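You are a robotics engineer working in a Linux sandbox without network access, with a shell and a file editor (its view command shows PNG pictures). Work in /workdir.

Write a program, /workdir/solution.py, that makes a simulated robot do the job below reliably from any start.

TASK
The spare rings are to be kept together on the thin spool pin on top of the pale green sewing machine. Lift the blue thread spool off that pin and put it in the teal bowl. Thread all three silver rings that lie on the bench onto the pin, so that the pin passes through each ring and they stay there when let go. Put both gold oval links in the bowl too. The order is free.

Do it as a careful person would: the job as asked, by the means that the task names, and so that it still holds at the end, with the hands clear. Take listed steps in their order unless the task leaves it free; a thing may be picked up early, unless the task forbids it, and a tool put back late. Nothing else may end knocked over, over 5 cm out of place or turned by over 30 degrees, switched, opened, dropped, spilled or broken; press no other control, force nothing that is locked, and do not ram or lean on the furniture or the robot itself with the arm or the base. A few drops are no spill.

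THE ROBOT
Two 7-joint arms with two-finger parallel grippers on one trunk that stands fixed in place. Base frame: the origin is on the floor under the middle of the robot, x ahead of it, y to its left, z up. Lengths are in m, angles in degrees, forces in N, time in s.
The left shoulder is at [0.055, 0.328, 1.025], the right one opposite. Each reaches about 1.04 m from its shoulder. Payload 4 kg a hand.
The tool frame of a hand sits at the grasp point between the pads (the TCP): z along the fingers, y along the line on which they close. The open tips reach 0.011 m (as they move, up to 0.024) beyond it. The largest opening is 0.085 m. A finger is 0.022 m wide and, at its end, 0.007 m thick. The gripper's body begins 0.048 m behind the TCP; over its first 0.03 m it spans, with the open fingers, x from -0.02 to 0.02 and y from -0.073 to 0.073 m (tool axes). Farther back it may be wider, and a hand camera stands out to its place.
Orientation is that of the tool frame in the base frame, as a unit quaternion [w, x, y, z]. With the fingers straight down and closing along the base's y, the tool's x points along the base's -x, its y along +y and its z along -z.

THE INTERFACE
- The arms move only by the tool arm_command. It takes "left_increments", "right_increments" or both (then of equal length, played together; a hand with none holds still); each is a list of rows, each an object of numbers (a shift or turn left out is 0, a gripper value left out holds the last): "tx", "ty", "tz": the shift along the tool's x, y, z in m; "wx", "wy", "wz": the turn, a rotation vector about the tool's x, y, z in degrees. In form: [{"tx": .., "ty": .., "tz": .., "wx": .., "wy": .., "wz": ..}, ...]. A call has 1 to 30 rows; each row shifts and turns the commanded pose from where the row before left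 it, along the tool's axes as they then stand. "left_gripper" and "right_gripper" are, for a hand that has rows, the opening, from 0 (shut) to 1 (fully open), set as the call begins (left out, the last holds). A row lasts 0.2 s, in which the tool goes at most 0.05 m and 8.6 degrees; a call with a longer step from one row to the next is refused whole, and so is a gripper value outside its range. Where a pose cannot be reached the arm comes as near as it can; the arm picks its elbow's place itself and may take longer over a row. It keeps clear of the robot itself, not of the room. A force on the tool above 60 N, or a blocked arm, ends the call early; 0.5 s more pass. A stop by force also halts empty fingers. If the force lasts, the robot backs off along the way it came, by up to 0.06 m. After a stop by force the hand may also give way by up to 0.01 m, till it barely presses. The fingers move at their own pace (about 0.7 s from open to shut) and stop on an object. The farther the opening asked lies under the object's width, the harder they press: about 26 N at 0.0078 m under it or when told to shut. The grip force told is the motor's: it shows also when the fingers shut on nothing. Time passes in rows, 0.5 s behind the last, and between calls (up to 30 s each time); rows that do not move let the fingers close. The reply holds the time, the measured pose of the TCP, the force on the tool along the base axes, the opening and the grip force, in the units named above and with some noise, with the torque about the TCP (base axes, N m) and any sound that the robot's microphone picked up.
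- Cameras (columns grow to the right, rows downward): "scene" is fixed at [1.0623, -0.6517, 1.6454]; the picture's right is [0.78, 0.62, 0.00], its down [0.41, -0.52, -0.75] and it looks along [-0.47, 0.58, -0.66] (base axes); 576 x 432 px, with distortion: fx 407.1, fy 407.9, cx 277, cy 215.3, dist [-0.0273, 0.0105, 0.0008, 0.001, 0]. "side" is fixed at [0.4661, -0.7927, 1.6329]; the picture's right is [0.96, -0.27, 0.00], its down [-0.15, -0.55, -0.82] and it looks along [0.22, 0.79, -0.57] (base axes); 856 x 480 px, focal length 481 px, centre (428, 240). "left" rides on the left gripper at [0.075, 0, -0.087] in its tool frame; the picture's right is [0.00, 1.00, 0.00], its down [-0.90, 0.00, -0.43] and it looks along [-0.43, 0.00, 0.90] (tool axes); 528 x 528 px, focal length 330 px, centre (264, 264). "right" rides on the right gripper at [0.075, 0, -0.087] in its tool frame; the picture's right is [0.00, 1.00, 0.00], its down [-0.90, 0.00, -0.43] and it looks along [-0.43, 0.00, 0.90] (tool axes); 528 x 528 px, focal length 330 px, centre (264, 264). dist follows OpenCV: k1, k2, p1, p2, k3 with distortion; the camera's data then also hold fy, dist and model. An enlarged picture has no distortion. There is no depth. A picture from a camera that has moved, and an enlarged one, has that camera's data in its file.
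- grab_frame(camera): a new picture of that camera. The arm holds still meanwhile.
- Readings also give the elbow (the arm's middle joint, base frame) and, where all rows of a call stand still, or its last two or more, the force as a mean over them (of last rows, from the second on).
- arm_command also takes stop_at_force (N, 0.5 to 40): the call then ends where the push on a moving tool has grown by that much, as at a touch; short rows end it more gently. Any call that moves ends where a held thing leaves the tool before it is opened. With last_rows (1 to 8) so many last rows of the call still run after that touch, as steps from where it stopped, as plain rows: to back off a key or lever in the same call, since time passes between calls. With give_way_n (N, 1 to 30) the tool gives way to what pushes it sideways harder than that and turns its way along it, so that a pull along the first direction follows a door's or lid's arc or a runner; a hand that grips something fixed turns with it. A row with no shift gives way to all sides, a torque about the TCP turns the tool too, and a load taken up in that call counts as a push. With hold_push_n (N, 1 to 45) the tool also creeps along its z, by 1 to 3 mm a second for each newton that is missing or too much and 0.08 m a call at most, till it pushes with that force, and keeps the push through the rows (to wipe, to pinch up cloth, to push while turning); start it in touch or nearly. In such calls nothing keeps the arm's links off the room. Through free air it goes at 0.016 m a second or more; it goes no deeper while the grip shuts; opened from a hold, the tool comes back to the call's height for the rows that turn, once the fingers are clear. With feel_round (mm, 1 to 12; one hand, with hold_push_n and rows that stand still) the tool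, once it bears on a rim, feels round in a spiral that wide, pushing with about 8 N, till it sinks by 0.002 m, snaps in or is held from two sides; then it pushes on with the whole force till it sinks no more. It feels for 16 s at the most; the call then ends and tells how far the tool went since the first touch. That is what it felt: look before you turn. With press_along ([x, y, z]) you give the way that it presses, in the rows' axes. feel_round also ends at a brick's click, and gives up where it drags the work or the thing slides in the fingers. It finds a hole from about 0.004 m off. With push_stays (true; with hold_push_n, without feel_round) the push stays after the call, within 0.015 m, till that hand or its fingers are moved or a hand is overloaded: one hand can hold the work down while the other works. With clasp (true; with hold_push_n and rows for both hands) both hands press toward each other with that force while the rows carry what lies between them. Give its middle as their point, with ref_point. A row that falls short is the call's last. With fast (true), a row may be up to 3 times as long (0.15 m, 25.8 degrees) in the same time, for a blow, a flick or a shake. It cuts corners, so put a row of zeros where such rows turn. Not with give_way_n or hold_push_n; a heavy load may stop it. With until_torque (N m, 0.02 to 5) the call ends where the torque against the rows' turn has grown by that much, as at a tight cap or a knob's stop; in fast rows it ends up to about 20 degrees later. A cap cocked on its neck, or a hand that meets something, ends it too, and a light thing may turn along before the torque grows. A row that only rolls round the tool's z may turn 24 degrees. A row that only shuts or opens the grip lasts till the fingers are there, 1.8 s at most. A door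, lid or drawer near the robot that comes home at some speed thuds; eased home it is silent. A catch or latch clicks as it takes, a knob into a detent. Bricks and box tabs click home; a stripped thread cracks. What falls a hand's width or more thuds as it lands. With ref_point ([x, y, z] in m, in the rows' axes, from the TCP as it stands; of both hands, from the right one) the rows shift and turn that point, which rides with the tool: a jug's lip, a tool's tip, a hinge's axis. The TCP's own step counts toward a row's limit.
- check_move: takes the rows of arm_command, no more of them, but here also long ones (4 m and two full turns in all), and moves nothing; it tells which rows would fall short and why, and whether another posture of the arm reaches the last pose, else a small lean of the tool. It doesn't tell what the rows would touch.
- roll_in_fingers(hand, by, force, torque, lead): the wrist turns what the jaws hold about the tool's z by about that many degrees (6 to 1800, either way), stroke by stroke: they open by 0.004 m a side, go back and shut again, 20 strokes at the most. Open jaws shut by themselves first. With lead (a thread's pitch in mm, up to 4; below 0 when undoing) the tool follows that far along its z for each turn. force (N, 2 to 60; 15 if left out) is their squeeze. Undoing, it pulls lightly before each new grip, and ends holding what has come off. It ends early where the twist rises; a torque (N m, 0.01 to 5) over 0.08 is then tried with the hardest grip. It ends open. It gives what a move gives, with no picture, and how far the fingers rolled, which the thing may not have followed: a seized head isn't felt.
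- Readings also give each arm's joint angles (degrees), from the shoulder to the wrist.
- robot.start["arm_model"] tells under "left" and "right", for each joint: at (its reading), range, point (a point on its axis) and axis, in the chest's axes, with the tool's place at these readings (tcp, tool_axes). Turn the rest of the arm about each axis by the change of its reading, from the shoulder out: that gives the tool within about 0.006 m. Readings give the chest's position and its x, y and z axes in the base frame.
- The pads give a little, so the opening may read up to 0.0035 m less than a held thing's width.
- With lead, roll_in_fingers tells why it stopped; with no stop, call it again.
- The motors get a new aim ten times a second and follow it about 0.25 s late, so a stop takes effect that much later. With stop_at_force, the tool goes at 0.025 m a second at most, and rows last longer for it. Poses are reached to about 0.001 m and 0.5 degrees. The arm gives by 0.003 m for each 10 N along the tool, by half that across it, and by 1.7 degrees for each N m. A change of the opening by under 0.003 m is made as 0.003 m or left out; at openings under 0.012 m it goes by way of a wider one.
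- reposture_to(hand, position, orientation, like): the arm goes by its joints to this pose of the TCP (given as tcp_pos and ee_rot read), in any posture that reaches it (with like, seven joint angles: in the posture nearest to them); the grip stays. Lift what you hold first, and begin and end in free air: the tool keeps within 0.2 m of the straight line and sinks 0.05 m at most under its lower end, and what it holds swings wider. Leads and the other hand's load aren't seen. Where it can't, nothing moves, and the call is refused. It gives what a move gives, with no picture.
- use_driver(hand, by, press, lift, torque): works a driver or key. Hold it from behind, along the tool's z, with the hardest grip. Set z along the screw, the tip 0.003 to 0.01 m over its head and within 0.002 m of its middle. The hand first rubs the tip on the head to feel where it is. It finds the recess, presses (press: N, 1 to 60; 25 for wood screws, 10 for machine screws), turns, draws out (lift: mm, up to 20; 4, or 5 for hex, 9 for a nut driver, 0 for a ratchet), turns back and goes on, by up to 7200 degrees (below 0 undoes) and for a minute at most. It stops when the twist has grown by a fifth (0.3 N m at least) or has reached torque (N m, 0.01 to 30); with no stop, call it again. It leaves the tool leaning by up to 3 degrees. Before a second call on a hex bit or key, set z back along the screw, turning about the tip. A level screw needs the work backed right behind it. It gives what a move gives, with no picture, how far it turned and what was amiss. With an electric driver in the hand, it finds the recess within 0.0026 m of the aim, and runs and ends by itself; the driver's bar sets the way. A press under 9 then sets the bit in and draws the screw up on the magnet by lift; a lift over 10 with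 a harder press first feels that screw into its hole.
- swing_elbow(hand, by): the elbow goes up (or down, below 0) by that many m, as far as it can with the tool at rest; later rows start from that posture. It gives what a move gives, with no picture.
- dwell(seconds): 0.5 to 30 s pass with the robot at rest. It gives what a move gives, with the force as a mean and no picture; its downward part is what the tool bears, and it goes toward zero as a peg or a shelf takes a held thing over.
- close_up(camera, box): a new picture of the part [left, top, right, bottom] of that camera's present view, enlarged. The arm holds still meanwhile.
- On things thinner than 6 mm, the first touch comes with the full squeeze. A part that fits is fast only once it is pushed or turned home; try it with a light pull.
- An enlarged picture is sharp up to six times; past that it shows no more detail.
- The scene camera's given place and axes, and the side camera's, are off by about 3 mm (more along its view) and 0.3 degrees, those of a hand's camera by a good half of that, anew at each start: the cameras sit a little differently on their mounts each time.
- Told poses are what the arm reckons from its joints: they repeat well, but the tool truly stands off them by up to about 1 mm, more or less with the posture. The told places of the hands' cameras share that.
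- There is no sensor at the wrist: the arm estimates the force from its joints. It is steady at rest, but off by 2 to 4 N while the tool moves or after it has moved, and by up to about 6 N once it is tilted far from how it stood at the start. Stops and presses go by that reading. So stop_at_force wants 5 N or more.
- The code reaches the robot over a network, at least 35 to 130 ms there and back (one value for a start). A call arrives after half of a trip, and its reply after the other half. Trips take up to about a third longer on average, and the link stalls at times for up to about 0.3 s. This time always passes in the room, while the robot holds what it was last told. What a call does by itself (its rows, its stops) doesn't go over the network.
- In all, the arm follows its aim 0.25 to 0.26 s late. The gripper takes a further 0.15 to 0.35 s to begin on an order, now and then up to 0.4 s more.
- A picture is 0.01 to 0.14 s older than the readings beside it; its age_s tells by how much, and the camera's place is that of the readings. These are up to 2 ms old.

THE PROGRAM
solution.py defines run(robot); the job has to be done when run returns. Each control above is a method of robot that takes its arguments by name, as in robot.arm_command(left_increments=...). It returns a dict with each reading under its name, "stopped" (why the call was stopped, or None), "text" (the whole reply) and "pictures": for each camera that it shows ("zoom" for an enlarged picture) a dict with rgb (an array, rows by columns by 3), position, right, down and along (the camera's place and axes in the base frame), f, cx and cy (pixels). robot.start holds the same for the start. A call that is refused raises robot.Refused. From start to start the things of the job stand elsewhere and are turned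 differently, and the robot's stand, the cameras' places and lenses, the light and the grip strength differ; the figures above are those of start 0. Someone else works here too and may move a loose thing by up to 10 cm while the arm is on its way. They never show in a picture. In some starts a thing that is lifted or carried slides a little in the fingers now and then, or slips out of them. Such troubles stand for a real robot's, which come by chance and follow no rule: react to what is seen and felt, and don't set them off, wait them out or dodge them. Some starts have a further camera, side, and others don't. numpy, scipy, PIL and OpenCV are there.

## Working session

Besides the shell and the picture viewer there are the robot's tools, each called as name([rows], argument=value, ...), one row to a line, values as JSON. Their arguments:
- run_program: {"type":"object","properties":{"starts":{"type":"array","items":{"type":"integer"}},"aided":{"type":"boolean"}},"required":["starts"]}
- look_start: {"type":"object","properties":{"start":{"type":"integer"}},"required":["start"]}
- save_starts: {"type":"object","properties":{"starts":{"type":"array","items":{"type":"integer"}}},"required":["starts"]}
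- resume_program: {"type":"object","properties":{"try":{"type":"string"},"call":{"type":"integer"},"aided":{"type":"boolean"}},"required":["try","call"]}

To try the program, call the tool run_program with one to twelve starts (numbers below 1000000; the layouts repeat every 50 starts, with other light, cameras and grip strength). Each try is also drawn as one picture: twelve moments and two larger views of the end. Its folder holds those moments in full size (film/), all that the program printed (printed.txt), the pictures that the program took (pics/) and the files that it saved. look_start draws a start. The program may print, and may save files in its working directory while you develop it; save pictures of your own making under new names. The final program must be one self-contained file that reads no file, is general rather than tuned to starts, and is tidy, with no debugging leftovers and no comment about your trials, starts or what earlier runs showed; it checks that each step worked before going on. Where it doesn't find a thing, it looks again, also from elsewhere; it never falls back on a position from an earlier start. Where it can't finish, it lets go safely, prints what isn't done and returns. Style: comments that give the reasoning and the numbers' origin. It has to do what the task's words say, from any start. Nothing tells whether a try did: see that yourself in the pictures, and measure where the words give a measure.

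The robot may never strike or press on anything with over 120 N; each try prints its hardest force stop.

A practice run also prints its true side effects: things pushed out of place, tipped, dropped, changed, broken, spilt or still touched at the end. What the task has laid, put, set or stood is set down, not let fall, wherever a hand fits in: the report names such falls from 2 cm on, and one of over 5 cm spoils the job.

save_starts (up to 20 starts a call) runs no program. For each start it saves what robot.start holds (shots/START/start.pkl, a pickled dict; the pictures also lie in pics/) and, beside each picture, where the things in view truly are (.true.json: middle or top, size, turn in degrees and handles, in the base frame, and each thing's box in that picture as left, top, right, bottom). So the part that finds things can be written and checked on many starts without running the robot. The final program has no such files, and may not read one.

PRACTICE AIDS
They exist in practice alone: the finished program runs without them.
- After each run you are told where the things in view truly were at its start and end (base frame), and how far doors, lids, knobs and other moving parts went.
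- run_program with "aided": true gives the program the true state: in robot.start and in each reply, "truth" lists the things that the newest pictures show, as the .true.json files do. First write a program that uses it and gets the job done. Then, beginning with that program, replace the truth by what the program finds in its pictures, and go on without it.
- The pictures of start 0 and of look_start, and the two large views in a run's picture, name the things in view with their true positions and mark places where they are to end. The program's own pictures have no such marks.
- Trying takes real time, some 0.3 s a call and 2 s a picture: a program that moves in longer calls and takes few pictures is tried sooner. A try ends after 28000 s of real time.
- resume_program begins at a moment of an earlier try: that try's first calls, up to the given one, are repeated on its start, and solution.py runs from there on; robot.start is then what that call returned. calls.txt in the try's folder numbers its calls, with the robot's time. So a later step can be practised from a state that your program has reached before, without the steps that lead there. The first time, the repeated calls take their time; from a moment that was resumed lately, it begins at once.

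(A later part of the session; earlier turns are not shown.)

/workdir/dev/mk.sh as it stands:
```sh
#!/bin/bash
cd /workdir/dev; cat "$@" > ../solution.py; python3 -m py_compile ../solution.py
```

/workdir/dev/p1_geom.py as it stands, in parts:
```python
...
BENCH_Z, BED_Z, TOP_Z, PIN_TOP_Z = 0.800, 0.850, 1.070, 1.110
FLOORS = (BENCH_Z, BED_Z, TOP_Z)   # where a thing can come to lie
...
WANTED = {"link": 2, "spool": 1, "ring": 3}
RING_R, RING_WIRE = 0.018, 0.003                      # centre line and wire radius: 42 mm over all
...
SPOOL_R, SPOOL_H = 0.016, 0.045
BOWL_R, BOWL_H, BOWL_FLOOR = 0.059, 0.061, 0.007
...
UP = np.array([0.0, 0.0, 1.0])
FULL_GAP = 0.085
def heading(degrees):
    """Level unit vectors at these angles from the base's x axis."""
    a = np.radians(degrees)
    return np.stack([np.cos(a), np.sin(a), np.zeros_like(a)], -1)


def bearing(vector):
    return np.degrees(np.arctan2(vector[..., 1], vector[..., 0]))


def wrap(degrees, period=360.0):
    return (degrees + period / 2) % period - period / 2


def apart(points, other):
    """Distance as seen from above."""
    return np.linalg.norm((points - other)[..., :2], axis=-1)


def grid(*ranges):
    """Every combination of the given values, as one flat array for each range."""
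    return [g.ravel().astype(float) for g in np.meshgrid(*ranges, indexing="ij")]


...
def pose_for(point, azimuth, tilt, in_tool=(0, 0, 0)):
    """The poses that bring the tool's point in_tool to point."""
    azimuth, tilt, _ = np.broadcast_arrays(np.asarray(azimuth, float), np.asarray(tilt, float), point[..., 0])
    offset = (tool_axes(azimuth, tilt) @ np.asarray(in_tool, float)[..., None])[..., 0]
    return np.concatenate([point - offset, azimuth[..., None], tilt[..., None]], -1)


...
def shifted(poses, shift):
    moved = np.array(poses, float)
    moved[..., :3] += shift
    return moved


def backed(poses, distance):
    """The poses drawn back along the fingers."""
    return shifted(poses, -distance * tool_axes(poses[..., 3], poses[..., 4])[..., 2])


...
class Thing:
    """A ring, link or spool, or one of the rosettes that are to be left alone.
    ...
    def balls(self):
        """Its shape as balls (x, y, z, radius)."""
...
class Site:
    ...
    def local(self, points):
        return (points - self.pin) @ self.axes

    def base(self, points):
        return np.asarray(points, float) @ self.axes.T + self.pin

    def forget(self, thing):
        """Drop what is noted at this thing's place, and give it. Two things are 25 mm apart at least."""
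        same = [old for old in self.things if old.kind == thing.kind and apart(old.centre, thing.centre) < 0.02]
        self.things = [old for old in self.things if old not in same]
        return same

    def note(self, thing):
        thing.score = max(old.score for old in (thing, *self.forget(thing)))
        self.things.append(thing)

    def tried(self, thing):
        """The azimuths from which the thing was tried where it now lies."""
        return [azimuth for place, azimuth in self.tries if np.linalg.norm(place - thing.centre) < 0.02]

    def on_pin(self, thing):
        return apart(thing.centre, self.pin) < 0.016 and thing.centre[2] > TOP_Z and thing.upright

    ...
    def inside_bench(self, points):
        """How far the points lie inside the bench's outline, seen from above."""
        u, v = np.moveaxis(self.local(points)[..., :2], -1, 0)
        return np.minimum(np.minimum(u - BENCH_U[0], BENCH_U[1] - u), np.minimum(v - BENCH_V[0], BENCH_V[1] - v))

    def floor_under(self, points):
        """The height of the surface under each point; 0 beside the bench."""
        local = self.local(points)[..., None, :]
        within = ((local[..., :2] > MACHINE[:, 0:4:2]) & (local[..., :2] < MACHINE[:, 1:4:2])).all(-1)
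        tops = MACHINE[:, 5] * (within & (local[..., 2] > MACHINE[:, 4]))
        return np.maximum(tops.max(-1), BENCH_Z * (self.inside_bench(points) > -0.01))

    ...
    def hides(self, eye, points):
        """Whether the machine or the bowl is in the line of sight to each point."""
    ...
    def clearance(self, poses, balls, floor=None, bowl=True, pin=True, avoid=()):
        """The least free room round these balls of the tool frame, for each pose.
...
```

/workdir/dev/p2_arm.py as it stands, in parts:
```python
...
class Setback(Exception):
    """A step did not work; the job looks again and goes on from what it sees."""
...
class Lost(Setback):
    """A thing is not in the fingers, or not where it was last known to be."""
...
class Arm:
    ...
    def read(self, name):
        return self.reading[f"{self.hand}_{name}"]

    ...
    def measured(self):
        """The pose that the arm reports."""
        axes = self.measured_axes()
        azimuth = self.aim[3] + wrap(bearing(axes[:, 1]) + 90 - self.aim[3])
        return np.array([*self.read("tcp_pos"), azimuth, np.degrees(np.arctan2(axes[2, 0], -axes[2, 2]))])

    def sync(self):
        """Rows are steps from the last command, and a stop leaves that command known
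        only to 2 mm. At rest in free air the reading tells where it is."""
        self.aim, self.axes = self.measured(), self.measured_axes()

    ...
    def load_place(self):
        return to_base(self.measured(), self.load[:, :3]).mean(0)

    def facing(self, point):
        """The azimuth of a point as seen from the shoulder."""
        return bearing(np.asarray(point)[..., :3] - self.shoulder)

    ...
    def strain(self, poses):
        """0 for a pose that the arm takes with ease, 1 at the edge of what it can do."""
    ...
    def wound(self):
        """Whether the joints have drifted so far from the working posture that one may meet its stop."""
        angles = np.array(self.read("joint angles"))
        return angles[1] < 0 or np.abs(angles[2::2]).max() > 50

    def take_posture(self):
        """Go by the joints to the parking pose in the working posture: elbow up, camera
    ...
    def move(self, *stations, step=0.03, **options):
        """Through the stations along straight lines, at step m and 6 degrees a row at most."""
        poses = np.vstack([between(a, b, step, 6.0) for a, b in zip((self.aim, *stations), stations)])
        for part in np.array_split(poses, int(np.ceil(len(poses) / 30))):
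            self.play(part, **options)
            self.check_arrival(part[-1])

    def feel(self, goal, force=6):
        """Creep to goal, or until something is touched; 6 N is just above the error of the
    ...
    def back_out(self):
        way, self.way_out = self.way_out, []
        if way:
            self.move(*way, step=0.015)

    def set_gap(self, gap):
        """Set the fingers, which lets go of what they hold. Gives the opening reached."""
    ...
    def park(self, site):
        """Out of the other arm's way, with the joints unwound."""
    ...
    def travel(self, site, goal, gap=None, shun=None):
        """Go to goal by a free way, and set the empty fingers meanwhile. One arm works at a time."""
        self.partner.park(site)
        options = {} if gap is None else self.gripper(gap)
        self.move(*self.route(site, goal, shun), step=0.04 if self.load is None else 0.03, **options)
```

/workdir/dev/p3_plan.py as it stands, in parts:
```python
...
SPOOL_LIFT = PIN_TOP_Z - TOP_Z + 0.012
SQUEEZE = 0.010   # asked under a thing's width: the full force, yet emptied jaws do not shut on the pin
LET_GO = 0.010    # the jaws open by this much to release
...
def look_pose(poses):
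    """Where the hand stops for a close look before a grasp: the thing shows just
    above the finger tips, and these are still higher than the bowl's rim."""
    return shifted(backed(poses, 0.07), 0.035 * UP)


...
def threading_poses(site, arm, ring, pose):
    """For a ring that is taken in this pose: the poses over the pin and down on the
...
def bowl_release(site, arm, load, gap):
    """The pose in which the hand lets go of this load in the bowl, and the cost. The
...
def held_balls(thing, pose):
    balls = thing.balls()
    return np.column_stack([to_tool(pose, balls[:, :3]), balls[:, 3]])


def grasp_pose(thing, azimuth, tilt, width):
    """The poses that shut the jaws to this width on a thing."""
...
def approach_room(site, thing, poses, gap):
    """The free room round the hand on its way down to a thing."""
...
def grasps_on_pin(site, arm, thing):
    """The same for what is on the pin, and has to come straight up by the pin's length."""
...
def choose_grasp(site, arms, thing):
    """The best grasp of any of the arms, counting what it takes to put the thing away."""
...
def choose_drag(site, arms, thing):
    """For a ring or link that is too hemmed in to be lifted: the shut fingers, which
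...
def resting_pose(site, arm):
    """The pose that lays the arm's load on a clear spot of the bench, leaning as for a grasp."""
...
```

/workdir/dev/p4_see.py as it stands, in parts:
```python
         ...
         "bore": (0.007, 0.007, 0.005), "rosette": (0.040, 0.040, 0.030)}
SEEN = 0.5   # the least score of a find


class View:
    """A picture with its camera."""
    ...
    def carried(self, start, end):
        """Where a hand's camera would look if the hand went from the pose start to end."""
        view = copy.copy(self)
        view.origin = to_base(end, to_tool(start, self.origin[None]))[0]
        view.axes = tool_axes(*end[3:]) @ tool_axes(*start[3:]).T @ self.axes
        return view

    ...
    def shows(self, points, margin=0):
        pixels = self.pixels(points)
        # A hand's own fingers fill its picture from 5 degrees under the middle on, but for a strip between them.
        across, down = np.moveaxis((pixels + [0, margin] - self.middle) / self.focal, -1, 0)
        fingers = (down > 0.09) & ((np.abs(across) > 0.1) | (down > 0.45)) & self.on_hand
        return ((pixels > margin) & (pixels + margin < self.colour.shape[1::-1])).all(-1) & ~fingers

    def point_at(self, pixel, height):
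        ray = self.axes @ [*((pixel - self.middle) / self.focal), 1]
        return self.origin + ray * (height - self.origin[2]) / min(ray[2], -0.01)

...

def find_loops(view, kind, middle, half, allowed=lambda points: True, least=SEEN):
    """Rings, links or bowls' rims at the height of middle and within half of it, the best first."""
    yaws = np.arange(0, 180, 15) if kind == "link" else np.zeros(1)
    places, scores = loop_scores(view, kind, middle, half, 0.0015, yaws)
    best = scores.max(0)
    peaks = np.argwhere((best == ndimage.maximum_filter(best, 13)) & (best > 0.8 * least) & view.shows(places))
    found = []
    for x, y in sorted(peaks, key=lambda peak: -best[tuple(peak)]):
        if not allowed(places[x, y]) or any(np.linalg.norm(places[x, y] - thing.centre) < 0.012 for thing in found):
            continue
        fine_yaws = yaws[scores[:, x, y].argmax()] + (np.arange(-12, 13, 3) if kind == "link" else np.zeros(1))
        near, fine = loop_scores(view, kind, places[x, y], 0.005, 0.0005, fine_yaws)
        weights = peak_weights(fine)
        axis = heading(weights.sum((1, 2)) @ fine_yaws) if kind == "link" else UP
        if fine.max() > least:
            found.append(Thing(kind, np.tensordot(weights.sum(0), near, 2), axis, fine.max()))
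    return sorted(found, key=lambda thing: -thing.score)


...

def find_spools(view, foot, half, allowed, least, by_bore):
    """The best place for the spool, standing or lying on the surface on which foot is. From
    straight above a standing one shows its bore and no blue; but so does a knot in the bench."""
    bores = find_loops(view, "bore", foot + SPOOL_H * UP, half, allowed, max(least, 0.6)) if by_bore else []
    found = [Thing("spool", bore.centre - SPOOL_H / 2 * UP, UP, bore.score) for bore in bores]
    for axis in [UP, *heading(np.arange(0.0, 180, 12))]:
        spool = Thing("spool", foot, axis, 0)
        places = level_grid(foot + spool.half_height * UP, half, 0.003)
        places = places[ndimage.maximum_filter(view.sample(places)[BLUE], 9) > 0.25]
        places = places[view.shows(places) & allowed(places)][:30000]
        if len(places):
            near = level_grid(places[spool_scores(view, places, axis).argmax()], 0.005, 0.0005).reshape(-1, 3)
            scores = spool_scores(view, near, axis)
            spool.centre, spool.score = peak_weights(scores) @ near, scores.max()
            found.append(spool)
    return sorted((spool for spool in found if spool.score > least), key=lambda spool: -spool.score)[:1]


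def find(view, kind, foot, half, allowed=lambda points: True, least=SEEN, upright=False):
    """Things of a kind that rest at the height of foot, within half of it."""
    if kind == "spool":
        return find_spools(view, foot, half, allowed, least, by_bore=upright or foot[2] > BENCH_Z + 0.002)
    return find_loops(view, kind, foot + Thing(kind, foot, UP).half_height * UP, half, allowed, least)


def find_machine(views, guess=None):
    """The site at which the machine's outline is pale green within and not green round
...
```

```bash
cd /workdir; python3 - <<'E'
p='/workdir/dev/p4_see.py'; s=open(p).read()
s=s.replace('''def find_spools(view, foot, half, allowed, least, by_bore):
    """The best place for the spool, standing or lying on the surface on which foot is. From
    straight above a standing one shows its bore and no blue; but so does a knot in the bench."""
    bores = find_loops(view, "bore", foot + SPOOL_H * UP, half, allowed, max(least, 0.6)) if by_bore else []
''','''def find_spools(view, foot, half, allowed, least):
    """The best place for the spool, standing or lying on the surface on which foot is.
    From straight above, a standing one shows its bore and no blue."""
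    bores = find_loops(view, "bore", foot + SPOOL_H * UP, half, allowed, SURE)
''')
s=s.replace(''', least=SEEN, upright=False):''',''', least=SEEN):''')
s=s.replace(''', by_bore=upright or foot[2] > BENCH_Z + 0.002)''',''')''')
s=s.replace('''SEEN = 0.5   # the least score of a find
''','''SEEN = 0.5    # the least score that is worth a closer look
SURE = 0.66   # grain, shadows and the rosettes' ribbons stay under this
''')
open(p,'w').write(s)
E
cat > dev/p5_scout.py <<'E'


# ---------------------------------------------------------------------------
# Looking about
# ---------------------------------------------------------------------------
class Scout:
    """Takes the hands' cameras where they are needed, and notes in the site what they show."""

    def __init__(self, robot, arms):
        self.robot, self.arms, self.site = robot, arms, None
        self.mounts = {arm: (View(robot.start["pictures"][arm.hand], on_hand=True), arm.aim) for arm in arms}

    def picture(self, arm):
        return View(self.robot.grab_frame(camera=arm.hand)["pictures"][arm.hand], on_hand=True)

    def find_site(self):
        """Find the machine roughly with the fixed cameras, then from close by, and the things before it."""
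        fixed = {name: picture for name, picture in self.robot.start["pictures"].items()
                 if name not in ("left", "right")}
        views = [View(picture) for picture in fixed.values()]
        site, score = find_machine(views)
        for arm in self.arms:
            arm.move(shifted(arm.aim, (arm.parking - arm.aim)[2] * UP))
            arm.take_posture()
        if score < 0.55:   # other green furniture scores up to 0.5, so look again, also from the hands
            views = [View(self.robot.grab_frame(camera=name)["pictures"][name]) for name in fixed]
            for arm, azimuth in itertools.product(self.arms, (-25, 25)):
                arm.move(pose_for(arm.shoulder + 0.55 * heading(azimuth) + 0.22 * UP, azimuth, 42))
                views.append(self.picture(arm))
                arm.move(arm.parking)
            site, score = find_machine(views)
        if score < 0.4:
            raise Setback("the sewing machine is not to be seen")
        self.site = site
        close = list(self.tour(self.before_machine(), 0.25, 3))
        site, score = find_machine(close, site)
        if score < 0.6:
            site, score = find_machine(views + close)
        if score < 0.5:
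            raise Setback("what looked like the sewing machine is not one from close by")
        self.site = site
        for view in close:
            self.take_in(view)
        site.note(Thing("spool", site.pin + (TOP_Z + SPOOL_H / 2) * UP, UP))   # as the task says; seen before the grasp

    def before_machine(self):
        """Over the middle of the open bench between the robot and the machine."""
        return self.site.base([-0.18, 0, PIN_TOP_Z])

    def clearness(self, view, points):
        """From 0 to 1, how well the view shows a small thing at each point. At 0.4 m
        a link's wire is three pixels wide; at 0.75 m, or at a low angle, it blurs away."""
        sight = view.origin - points
        distance = np.linalg.norm(sight, axis=-1)
        plain = (sight[:, 2] > 0.5 * distance) & view.shows(points, margin=30) & ~self.site.hides(view.origin, points)
        return np.clip((0.75 - distance) / 0.35, 0, 1) * plain

    def outlooks(self, arm):
        """Easy poses in the open from which the arm's camera can look at the bench."""
        site = self.site
        u, v, z, turn, tilt = grid(np.arange(-0.45, 0, 0.1), np.arange(-0.55, 0.5, 0.1), (0.98, 1.08, 1.18),
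                                   (-40, 0, 40), (15, 30, 45))
        points = site.base(np.column_stack([u, v, z]))
        poses = pose_for(points, arm.facing(points) + turn, tilt)
        poses = poses[(arm.strain(poses) < 0.5) & ((site.inside_bench(points) > 0.08) | (arm.load is None))]
        return poses[site.clearance(poses, arm.balls(FULL_GAP)) > 0.05]

    def tour(self, place, spread, count):
        """Up to count pictures, each from where it shows most of what is still unseen round
        place and not above it. A hand that holds something is the one that looks."""
        spots = self.site.spots()
        interest = (spots[:, 2] < place[2] + 0.01) / (1 + (apart(spots, place) / spread) ** 2) ** 2
        arms = [arm for arm in self.arms if arm.load is not None] or self.arms
        outlooks = [(arm, pose) for arm in arms for pose in self.outlooks(arm)]
        shown = np.array([self.clearness(self.mounts[arm][0].carried(self.mounts[arm][1], pose), spots)
                          for arm, pose in outlooks])
        for _ in range(count if outlooks else 0):
            ways = np.array([np.linalg.norm((pose - arm.aim)[:3]) for arm, pose in outlooks])
            best = np.argmax(shown @ interest / (1 + 0.3 * ways))
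            arm, pose = outlooks[best]
            try:
                arm.travel(self.site, pose, gap=FULL_GAP if arm.load is None else None)
            except Stuck:
                pass
            else:
                interest *= 1 - 0.9 * shown[best]
                yield self.picture(arm)
            shown[best] = 0

    def see_bowl(self, view):
        """Note where the view shows the bowl. Says whether it does."""
        middle = view.point_at(view.middle * [1, 0.75], BENCH_Z + BOWL_H)
        rims = find_loops(view, "bowl", middle, min(0.45, 1.3 * np.linalg.norm(middle - view.origin)),
                          lambda point: self.site.inside_bench(point) > 0, 0.55)
        if rims:
            self.site.bowl = rims[0].centre - BOWL_H * UP
        return bool(rims)

    def seek_bowl(self):
        last = self.site.bowl
        tour = self.tour(self.before_machine(), 0.25, 6) if last is None else self.tour(last, 0.1, 6)
        if not any(self.see_bowl(view) for view in tour):
            raise Setback("the bowl is not to be seen")

    def take_in(self, view, floors=(BENCH_Z,), kinds=("ring", "link")):
        """Note the bowl, and the things of these kinds that lie loose on these surfaces."""
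        site = self.site
        self.see_bowl(view)
        spots = site.spots()
        spots = spots[self.clearness(view, spots) > 0]

        def loose(points, kind, floor):
            free = (site.floor_under(points) == floor) & ~site.hides(view.origin, points)
            if kind == "ring" and floor == TOP_Z:   # seen at a slant, a high stack seems to lie beside the pin
                free &= apart(points, site.pin) > 0.014 + 0.007 * site.done["ring"]
            for other in site.things:   # a rosette has a ring in its middle and is blue round that
                if other.kind == "rosette" != kind:
                    free &= apart(points, other.centre) > (0.05 if kind == "spool" else 0.03)
            return free

        for floor in floors:
            shown = spots[np.abs(spots[:, 2] - floor) < 0.01, :2]
            if len(shown):
                foot, half = np.append((shown.min(0) + shown.max(0)) / 2, floor), np.ptp(shown, axis=0) / 2 + 0.05
                for kind in ("rosette", *kinds) if floor == BENCH_Z else kinds:
                    for thing in find(view, kind, foot, half, lambda points: loose(points, kind, floor)):
                        site.note(thing)

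    def in_bowl(self, view, kind):
        """The spool or a link as the view shows it in the bowl, or None. The spool rests on the
        links, often at a slant, and then agrees less well; but nothing else in there is blue."""
        foot, least = (BOWL_FLOOR, 0.25) if kind == "spool" else (BOWL_FLOOR - 0.002, SEEN)
        return next(iter(find(view, kind, self.site.bowl + foot * UP, 0.025, least=least)), None)

    def sight(self, arm, thing):
        """The thing as the hand's camera shows it now, or None. It takes the place of what was noted."""
        site, view = self.site, self.picture(arm)
        was_in_bowl = site.in_bowl(thing)
        self.take_in(view)
        site.forget(thing)
        if was_in_bowl:
            seen = self.in_bowl(view, thing.kind)
        else:
            seen = min(find(view, thing.kind, thing.centre - thing.half_height * UP, 0.025), default=None,
                       key=lambda found: apart(found.centre, thing.centre))
        if seen:
            seen.score = max(seen.score, thing.score)
            site.note(seen)
            if seen.kind == "spool" and site.on_pin(seen):   # its bore tells best where the pin is
                site.pin = seen.centre * [1, 1, 0]
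        return seen
E
cat > dev/p6_job.py <<'E'


# ---------------------------------------------------------------------------
# The job
# ---------------------------------------------------------------------------
class Job:
    def __init__(self, robot):
        self.arms = left, right = Arm(robot, "left"), Arm(robot, "right")
        left.partner, right.partner = right, left
        self.scout = Scout(robot, self.arms)
        self.pin_cleared = False

    @property
    def site(self):
        return self.scout.site

    def work(self):
        self.scout.find_site()
        for _ in range(2):   # the second round takes up what the first left, or the inspection found
            for kind in WANTED:
                if kind != "ring" or (self.pin_cleared and not any(map(self.site.on_pin, self.site.things))):
                    self.clear_away(kind)
            self.inspect()
            if self.site.done == WANTED:
                return

    def clear_away(self, kind):
        """Put away the things of one kind, as far as they can be found and held."""
        site, place, sought = self.site, None, False
        for _ in range(8 + 4 * WANTED[kind]):
            try:
                self.free_hands()
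                if site.bowl is None:
                    self.scout.seek_bowl()
                if self.unaccounted(kind) and not sought:
                    self.search(kind, place)
                sought = True
                things = [thing for thing in site.things if thing.kind == kind and len(site.tried(thing)) < 6]
                if site.done[kind] == WANTED[kind] or not things:
                    return
                self.put_away(min(things, key=lambda thing: (thing.score < SURE, len(site.tried(thing)), -thing.score)))
            except Setback as setback:
                print(f"{kind}: {setback}")
                place, sought = getattr(setback, "place", place), False

    def unaccounted(self, kind):
        """Whether some thing of this kind is neither in its place nor clearly seen elsewhere."""
        seen = sum(thing.kind == kind and thing.score >= SURE for thing in self.site.things)
        return self.site.done[kind] + seen < WANTED[kind]

    def search(self, kind, place):
        """Look for a missing thing, outwards from the place where it was lost, if there is one."""
        scout, site = self.scout, self.site
        tour = scout.tour(scout.before_machine(), 0.4, 8) if place is None else scout.tour(place, 0.1, 10)
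        for count, view in enumerate(tour, 1):
            scout.take_in(view, FLOORS, {"ring", "link", kind})
            # In the bowl or on the pin it hides among its like, so that comes after the surroundings.
            if count == 3 and place is not None and self.unaccounted(kind):
                if apart(place, site.bowl) < BOWL_R + 0.03 and place[2] > BENCH_Z + 0.005:
                    self.look_into_bowl(kind)
                elif kind == "ring" and apart(place, site.pin) < 0.05:
                    self.count_rings()
            if not self.unaccounted(kind):
                return

    def look_into_bowl(self, kind):
        """Note a thing that fell into the bowl, so that it is taken up again and set down by hand."""
        site, tips = self.site, np.array([[0, 0, 0.03, 0.004]])
        arm, pose, cost = min(((arm, *bowl_release(site, arm, tips, 0.04)) for arm in self.arms), key=lambda x: x[2])
        if np.isfinite(cost):
            arm.travel(site, backed(pose, 0.085), gap=0.04)
            view = self.scout.picture(arm)
            thing = self.scout.see_bowl(view) and self.scout.in_bowl(view, kind)
            if thing:
                thing.score = SURE
                site.note(thing)

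    def count_rings(self):
        """Feel how high the stack on the pin is, with a finger on either side of the pin."""
        site = self.site
        lowest = Thing("ring", site.pin + (TOP_Z + RING_WIRE) * UP, UP)
        grasps = [grasp for arm in self.arms for grasp in grasps_on_pin(site, arm, lowest)[:1]]
        if grasps:
            grasp = min(grasps, key=lambda grasp: grasp.cost)
            arm, above = grasp.arm, shifted(grasp.pose, 0.03 * UP)
            arm.travel(site, look_pose(above), gap=2 * RING_R - 0.007)   # the 7 mm fingers over the wire
            arm.way_out = [above, look_pose(above)]
            arm.move(above, step=0.015)
            height = arm.feel(grasp.pose)
            arm.back_out()
            site.done["ring"] = int(np.clip(round(height / (2 * RING_WIRE)), site.done["ring"], WANTED["ring"]))

    def put_away(self, thing):
        site = self.site
        grasp = choose_grasp(site, self.arms, thing)
        if thing.kind != "spool" and not site.in_bowl(thing) and (grasp is None or grasp.cost > 4.5):
            grasp = choose_drag(site, self.arms, thing) or grasp
        if grasp is None:
            site.tries += 3 * [(thing.centre, 0.0)]   # it gets one more chance when the others are out of the way
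            raise Setback("no hand can get at it")
        thing = self.close_in(thing, grasp)
        if grasp.drag_to is not None:
            self.drag(thing, grasp)
            return
        self.lift(thing, grasp)
        if thing.kind == "ring":
            self.onto_pin(grasp.arm, thing, grasp.pose)
        else:
            self.let_go_in_bowl(grasp.arm, thing, grasp.pose if site.in_bowl(thing) else self.over_bowl(grasp.arm))
        site.done[thing.kind] += 1

    def close_in(self, thing, grasp):
        """Bring the fingers down to the thing. It is looked at twice on the way, as someone
        may move it; gives it as last seen."""
        arm = grasp.arm
        arm.travel(self.site, look_pose(grasp.pose), gap=max(grasp.opening, 0.03))   # shut fingers would hide it
        thing = self.correct(thing, grasp)
        if grasp.opening < 0.03:
            arm.set_gap(grasp.opening)
        # The second look is from as near as the fingers can still move sideways.
        share = 0.45 if thing.kind == "spool" else 0.15
        arm.way_out = [look_pose(grasp.pose)]
        arm.move(grasp.pose + share * (look_pose(grasp.pose) - grasp.pose), step=0.02)
        arm.sync()
        if grasp.drag_to is None:
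            thing = self.correct(thing, grasp)
        self.site.tries.append((thing.centre, grasp.pose[3]))
        # The tips are to bear on the surface: 1.5 mm into it is about 5 N.
        arm.feel(shifted(grasp.pose, -0.0015 * UP), force=12)
        return thing

    def correct(self, thing, grasp):
        """Fit the grasp to what the camera shows now, and give the thing as seen."""
        site, seen = self.site, self.scout.sight(grasp.arm, thing)
        if seen is None:
            site.tries.append((thing.centre, grasp.pose[3]))
            raise Lost("it is not where it was seen", thing.centre)
        turn = 0 if seen.upright else wrap(bearing(seen.axis) - bearing(thing.axis), 180)
        if apart(seen.centre, thing.centre) > 0.01 or abs(turn) > 15 or seen.upright != thing.upright:
            raise Setback("it lies otherwise than was thought")
        grasp.pose = grasp_pose(seen, grasp.pose[3] + turn, grasp.pose[4], grasp.width)
        if not site.on_pin(seen) and approach_room(site, seen, grasp.pose, grasp.opening) < -0.001:
            raise Setback("something is in the hand's way")
        return seen

    def drag(self, thing, drag):
        site, arm = self.site, drag.arm
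        site.forget(thing)
        arm.way_out = [look_pose(drag.drag_to)]
        arm.move(shifted(drag.drag_to, -0.0005 * UP), step=0.008)
        arm.move(shifted(drag.drag_to, 0.012 * UP), step=0.012)
        arm.back_out()
        arm.set_gap(0.04)
        thing.centre = thing.centre + (drag.drag_to - drag.pose)[:3]
        if not self.scout.sight(arm, thing):
            raise Lost("it did not follow the fingers", thing.centre)

    def lift(self, thing, grasp):
        site, arm, pose = self.site, grasp.arm, grasp.pose
        gap = arm.set_gap(grasp.width - SQUEEZE)
        site.forget(thing)
        if abs(gap - grasp.width) > 0.004:   # the pads give 3.5 mm at most
            arm.set_gap(grasp.opening)
            raise Lost(f"the jaws shut to {gap * 1000:.0f} mm and missed it", thing.centre)
        arm.load = held_balls(thing, pose)
        if site.on_pin(thing):
            arm.sync()   # the pin has drawn the hand to its line
            arm.way_out = [shifted(arm.aim, SPOOL_LIFT * UP)]
            arm.move(*arm.way_out, step=0.008)
            self.pin_cleared = True
        else:
            arm.move(shifted(pose, (0.015 if site.in_bowl(thing) else 0.03) * UP), step=0.015)
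        arm.way_out = []

    def carry(self, arm, goal, shun_bowl=True):
        """A thing that slips is to stay on the bench, and rolls the farther the higher it falls
        from. So the way keeps low and away from the edges, and off the bowl unless it ends there."""
        def risk(poses):
            points, height = poses[:, :3], poses[:, 2] - BENCH_Z
            edge = np.clip(1 - self.site.inside_bench(points) / (0.05 + 0.5 * height), 0, 2)
            return edge + height / 0.5 + shun_bowl * (apart(points, self.site.bowl) < BOWL_R + 0.04)
        arm.travel(self.site, goal, shun=risk)

    def over_bowl(self, arm):
        """Carry the load over the bowl, and see that this is still there. Gives the pose to let go in."""
        site = self.site
        for _ in range(4):
            bowl = site.bowl
            pose, cost = bowl_release(site, arm, arm.load, arm.gap + LET_GO)
            if not np.isfinite(cost):
                raise Setback("the hand does not get into the bowl")
            self.carry(arm, backed(pose, 0.085), shun_bowl=False)
            if not self.scout.see_bowl(self.scout.picture(arm)):
                self.scout.seek_bowl()
            elif apart(site.bowl, bowl) < 0.012:
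                pose = shifted(pose, site.bowl - bowl)
                arm.way_out = [backed(pose, 0.085)]
                arm.move(backed(pose, 0.085), backed(pose, 0.03), step=0.015)
                return pose
        raise Setback("the bowl is not where it was seen")

    def let_go_in_bowl(self, arm, thing, pose):
        arm.way_out = [backed(pose, 0.085)]
        if arm.feel(pose) > 0.02:   # more than the links, and a spool on them, would account for
            raise Setback("the hand meets something before it is down in the bowl")
        place = arm.load_place()
        arm.set_gap(arm.gap + LET_GO)
        arm.back_out()
        view = self.scout.picture(arm)
        if not (self.scout.see_bowl(view) and apart(place, self.site.bowl) < 0.03
                and self.scout.in_bowl(view, thing.kind)):
            raise Lost("it does not show in the bowl", place)

    def onto_pin(self, arm, ring, pose):
        site = self.site
        over, down, _ = threading_poses(site, arm, ring, pose)
        # It passes just over the pin's tip, so this last stretch is level and slow.
        before = shifted(over, 0.004 * UP - 0.045 * heading(over[3]))
        self.carry(arm, before)
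        arm.way_out = [over, before]
        arm.move(over, step=0.015)
        arm.feel(shifted(down, -0.001 * UP))
        place = arm.load_place()
        if place[2] > PIN_TOP_Z - 0.01:
            raise Setback("it does not pass over the pin")
        arm.set_gap(arm.gap + 0.014)
        clear = shifted(arm.aim, 0.006 * UP)
        arm.way_out = [clear, shifted(backed(clear, 0.06), 0.03 * UP)]
        arm.back_out()
        top = TOP_Z + 2 * RING_WIRE * site.done["ring"]
        if not any(map(site.on_pin, find(self.scout.picture(arm), "ring", site.pin + top * UP, 0.02))):
            raise Lost("it does not show round the pin", place)

    def free_hands(self):
        """Back out of any tight place, lay down what is still held, and unwind the joints."""
        for arm in self.arms:
            arm.back_out()
            if arm.load is not None:
                pose = resting_pose(self.site, arm)
                try:
                    self.carry(arm, shifted(pose, 0.03 * UP))
                except Stuck:   # then straight down, on whatever is there
                    pose = shifted(arm.aim, (pose - arm.aim)[2] * UP)
                arm.feel(shifted(pose, -0.002 * UP))
                place, arm.way_out = arm.load_place(), [look_pose(arm.aim)]
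                arm.set_gap(arm.gap + LET_GO)
                raise Lost("it had to be laid down on the way", place)
            if arm.wound():
                arm.park(self.site)

    def inspect(self):
        """Look over the bench and the machine afresh: what lies loose there is not in its place."""
        scout, site = self.scout, self.site
        self.settle(self.free_hands)
        site.things, site.tries = [thing for thing in site.things if thing.kind in ("rosette", "spool")], []
        for view in scout.tour(scout.before_machine(), 0.25, 3):
            scout.take_in(view, FLOORS)
        for kind in WANTED:
            loose = sum(thing.kind == kind and thing.score >= SURE for thing in site.things)
            site.done[kind] = max(0, min(site.done[kind], WANTED[kind] - loose))

    def settle(self, step):
        """Do a step that has to be got through, also if it takes a few attempts."""
        for _ in range(4):
            try:
                return step()
            except Setback as setback:
                print(setback)

    def leave(self):
        """Take the hands clear, and say how far the job got."""
        if self.site is not None:
            self.settle(self.free_hands)
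            for arm in self.arms:
                self.settle(lambda: arm.park(self.site))
        done = dict.fromkeys(WANTED, 0) if self.site is None else self.site.done
        undone = [f"{WANTED[kind] - done[kind]} {kind}(s) not {'on the pin' if kind == 'ring' else 'in the bowl'}"
                  for kind in WANTED if done[kind] < WANTED[kind]]
        print("Not done: " + "; ".join(undone) if undone else "Done: spool and links in the bowl, rings on the pin.")


def run(robot):
    job = Job(robot)
    try:
        job.work()
    except Setback as setback:
        print(setback)
    job.leave()
E
cat > dev/x_log.py <<'E'


# ---- development only: log to a file
import json, traceback, time as _time
np.set_printoptions(precision=4, suppress=True, linewidth=190)
_L = open('log.txt', 'w')
_S = dict(truth=None, n=0, t=0, pics=[])
def LOG(*a): print('[%5.1f #%d]' % (_S['t'], _S['n']), *a, file=_L, flush=True)
class Proxy:
    def __init__(s, r): s.r, s.start, s.Refused = r, r.start, r.Refused
    def __getattr__(s, name):
        def call(**k):
            out = getattr(s.r, name)(**k); _S['n'] += 1; _S['t'] = out.get('time', _S['t'])
            if name == 'grab_frame':
                _S['truth'] = out.get('truth')
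                p = out['pictures'][k['camera']]
                _S['pics'].append(dict(tag=traceback.extract_stack()[-3].name, camera=k['camera'], zoom=False, position=list(map(float, p['position'])), truth=out.get('truth') or [], aim=None, gap=None))
                json.dump(_S['pics'], open('shots.json', 'w'), default=str)
            if out.get('stopped'): LOG('   stopped:', out['stopped'][:90])
            if 'thud' in out.get('text', ''): LOG('   THUD')
            return out
        return call
_NAMES = {'ring': 'harness ring', 'link': 'hook link', 'spool': 'thread spool'}
def _err(t):
    T = [np.array(x['centre']) for x in (_S['truth'] or []) if x['name'] == _NAMES.get(t.kind) and 'centre' in x]
    return '' if not T else 'err %s' % (min((t.centre - c for c in T), key=np.linalg.norm) * 1000).round(1)
def _th(t): return 'None' if not t else '%s %s %s %.2f' % (t.kind, t.centre.round(3), 'up' if t.upright else 'yaw %.0f' % bearing(t.axis), t.score)
def _st(arm): return '%s %s gap %.4f F %s q %s' % (arm.hand, arm.measured().round(3), arm.read('finger_gap'), arm.read('ft_force'), np.round(arm.read('joint angles')).astype(int))
def _wrap(owner, name, after=None, before=None):
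    f = owner[name] if isinstance(owner, dict) else getattr(owner, name)
    def g(*a, **k):
        if before: LOG(name, before(*a, **k))
        try: r = f(*a, **k)
        except Setback as e:
            if not getattr(e, 'logged', 0): e.logged = 1; LOG('!!', name, type(e).__name__, e, getattr(e, 'place', ''))
            raise
        if after: LOG(' ' + name, after(r, *a, **k))
        return r
    owner.__setitem__(name, g) if isinstance(owner, dict) else setattr(owner, name, g)
_G = globals()
_gr = lambda g, *a: 'None' if g is None else '%s %s open %.3f cost %.1f %s' % (g.arm.hand, g.pose.round(3), g.opening, g.cost, '' if g.drag_to is None else g.drag_to.round(3))
_wrap(_G, 'find_machine', lambda r, *a: (r[0] and (r[0].pin, round(r[0].yaw, 1)), round(r[1], 2)))
_wrap(_G, 'choose_grasp', _gr); _wrap(_G, 'choose_drag', _gr)
_wrap(Scout, 'picture', lambda r, s, arm: _st(arm))
_wrap(Scout, 'see_bowl', lambda r, s, v: (r, s.site.bowl))
_wrap(Scout, 'take_in', lambda r, s, *a: ' | '.join(_th(t) for t in s.site.things if t.kind != 'rosette'))
_wrap(Scout, 'sight', lambda r, *a: _th(r) + ' ' + (_err(r) if r else ''))
_wrap(Scout, 'in_bowl', lambda r, *a: _th(r) + ' ' + (_err(r) if r else ''))
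_wrap(Arm, 'feel', lambda r, arm, *a, **k: '%.4f %s' % (r, _st(arm)))
_wrap(Arm, 'set_gap', lambda r, arm, g: '%.4f -> %.4f' % (g, r))
_wrap(Arm, 'take_posture', lambda r, arm: _st(arm), lambda arm: _st(arm))
_wrap(Arm, 'route', lambda r, arm, site, *a: [list(site.local(p[:3]).round(2).tolist()) for p in r])
_wrap(Arm, 'move')
_wrap(Job, 'put_away', lambda r, j, t: j.site.done, lambda j, t: _th(t))
_wrap(Job, 'search', lambda r, j, *a: j.site.done, lambda j, *a: a)
_wrap(Job, 'inspect', lambda r, j: j.site.done, lambda j: '')
_wrap(Job, 'count_rings', lambda r, j: j.site.done)
for _n in ('correct', 'lift', 'free_hands', 'over_bowl', 'let_go_in_bowl', 'onto_pin', 'drag'): _wrap(Job, _n)
_run = run
def run(robot):
    _run(Proxy(robot))
E
cat > dev/mkd.sh <<'E'
#!/bin/bash
/workdir/dev/mk.sh p1_geom.py p2_arm.py p3_plan.py p4_see.py p5_scout.py p6_job.py "$@"
E
chmod +x dev/mkd.sh; mv dev/p5_job.py dev/old/p5_job_aided.py; dev/mkd.sh x_log.py; python3 -m pyflakes solution.py 2>&1 | head; wc -l solution.py
```

```text
python3.13: No module named pyflakes
1475 solution.py
```

run_program(starts=[10], aided=true)

```text
start 10: the program ran to its end; ended at 310 s after 130 calls; force stops 0; side effects: none; picture: runs/017_start10/film.png
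truly, at the start (base frame, m): thread spool middle [0.885, -0.05, 1.092], turned -90.0 degrees; bowl middle [0.588, 0.193, 0.831], turned 127.0 degrees; harness ring middle [0.526, -0.108, 0.803], turned 131.0 degrees; spool pin top [0.885, -0.05, 1.07], turned -90.0 degrees; harness ring middle [0.528, -0.221, 0.803], turned -106.0 degrees; harness ring middle [0.556, 0.044, 0.803], turned 33.0 degrees; hook link middle [0.751, -0.013, 0.802], turned 155.0 degrees; hook link middle [0.694, 0.054, 0.802], turned -74.0 degrees
truly, at the end (base frame, m): thread spool middle [0.595, 0.193, 0.828], turned -104.0 degrees; bowl middle [0.588, 0.193, 0.831], turned 127.0 degrees; harness ring middle [0.881, -0.052, 1.085], turned 97.0 degrees; spool pin top [0.885, -0.05, 1.07], turned -90.0 degrees; harness ring middle [0.883, -0.052, 1.079], turned -80.0 degrees; harness ring middle [0.882, -0.05, 1.073], turned 26.0 degrees; hook link middle [0.584, 0.194, 0.811], turned 152.0 degrees; hook link middle [0.586, 0.193, 0.806], turned -10.0 degrees
truly, parts that move: sewing machine start button slides from 0 (shut) to 3 (open) mm: -0 at the start, -0 to -0 on the way, -0 at the end; ribbon drawer slides from 0 (shut) to 340 (open) mm: 0 at the start, 0 to 0 on the way, 0 at the end; presser foot lifter slides from 0 (shut) to 30 (open) mm: 0.3 at the start, 0.3 to 0.3 on the way, 0.3 at the end; sewing machine hand wheel turns from 0 (shut) to 360 (open) degrees: -0 at the start, -0 to -0 on the way, -0 at the end; bells drawer slides from 0 (shut) to 120 (open) mm: 0 at the start, 0 to 0 on the way, 0 at the end
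link: it is not where it was seen
ring: the jaws shut to 30 mm and missed it
Done: spool and links in the bowl, rings on the pin.
```

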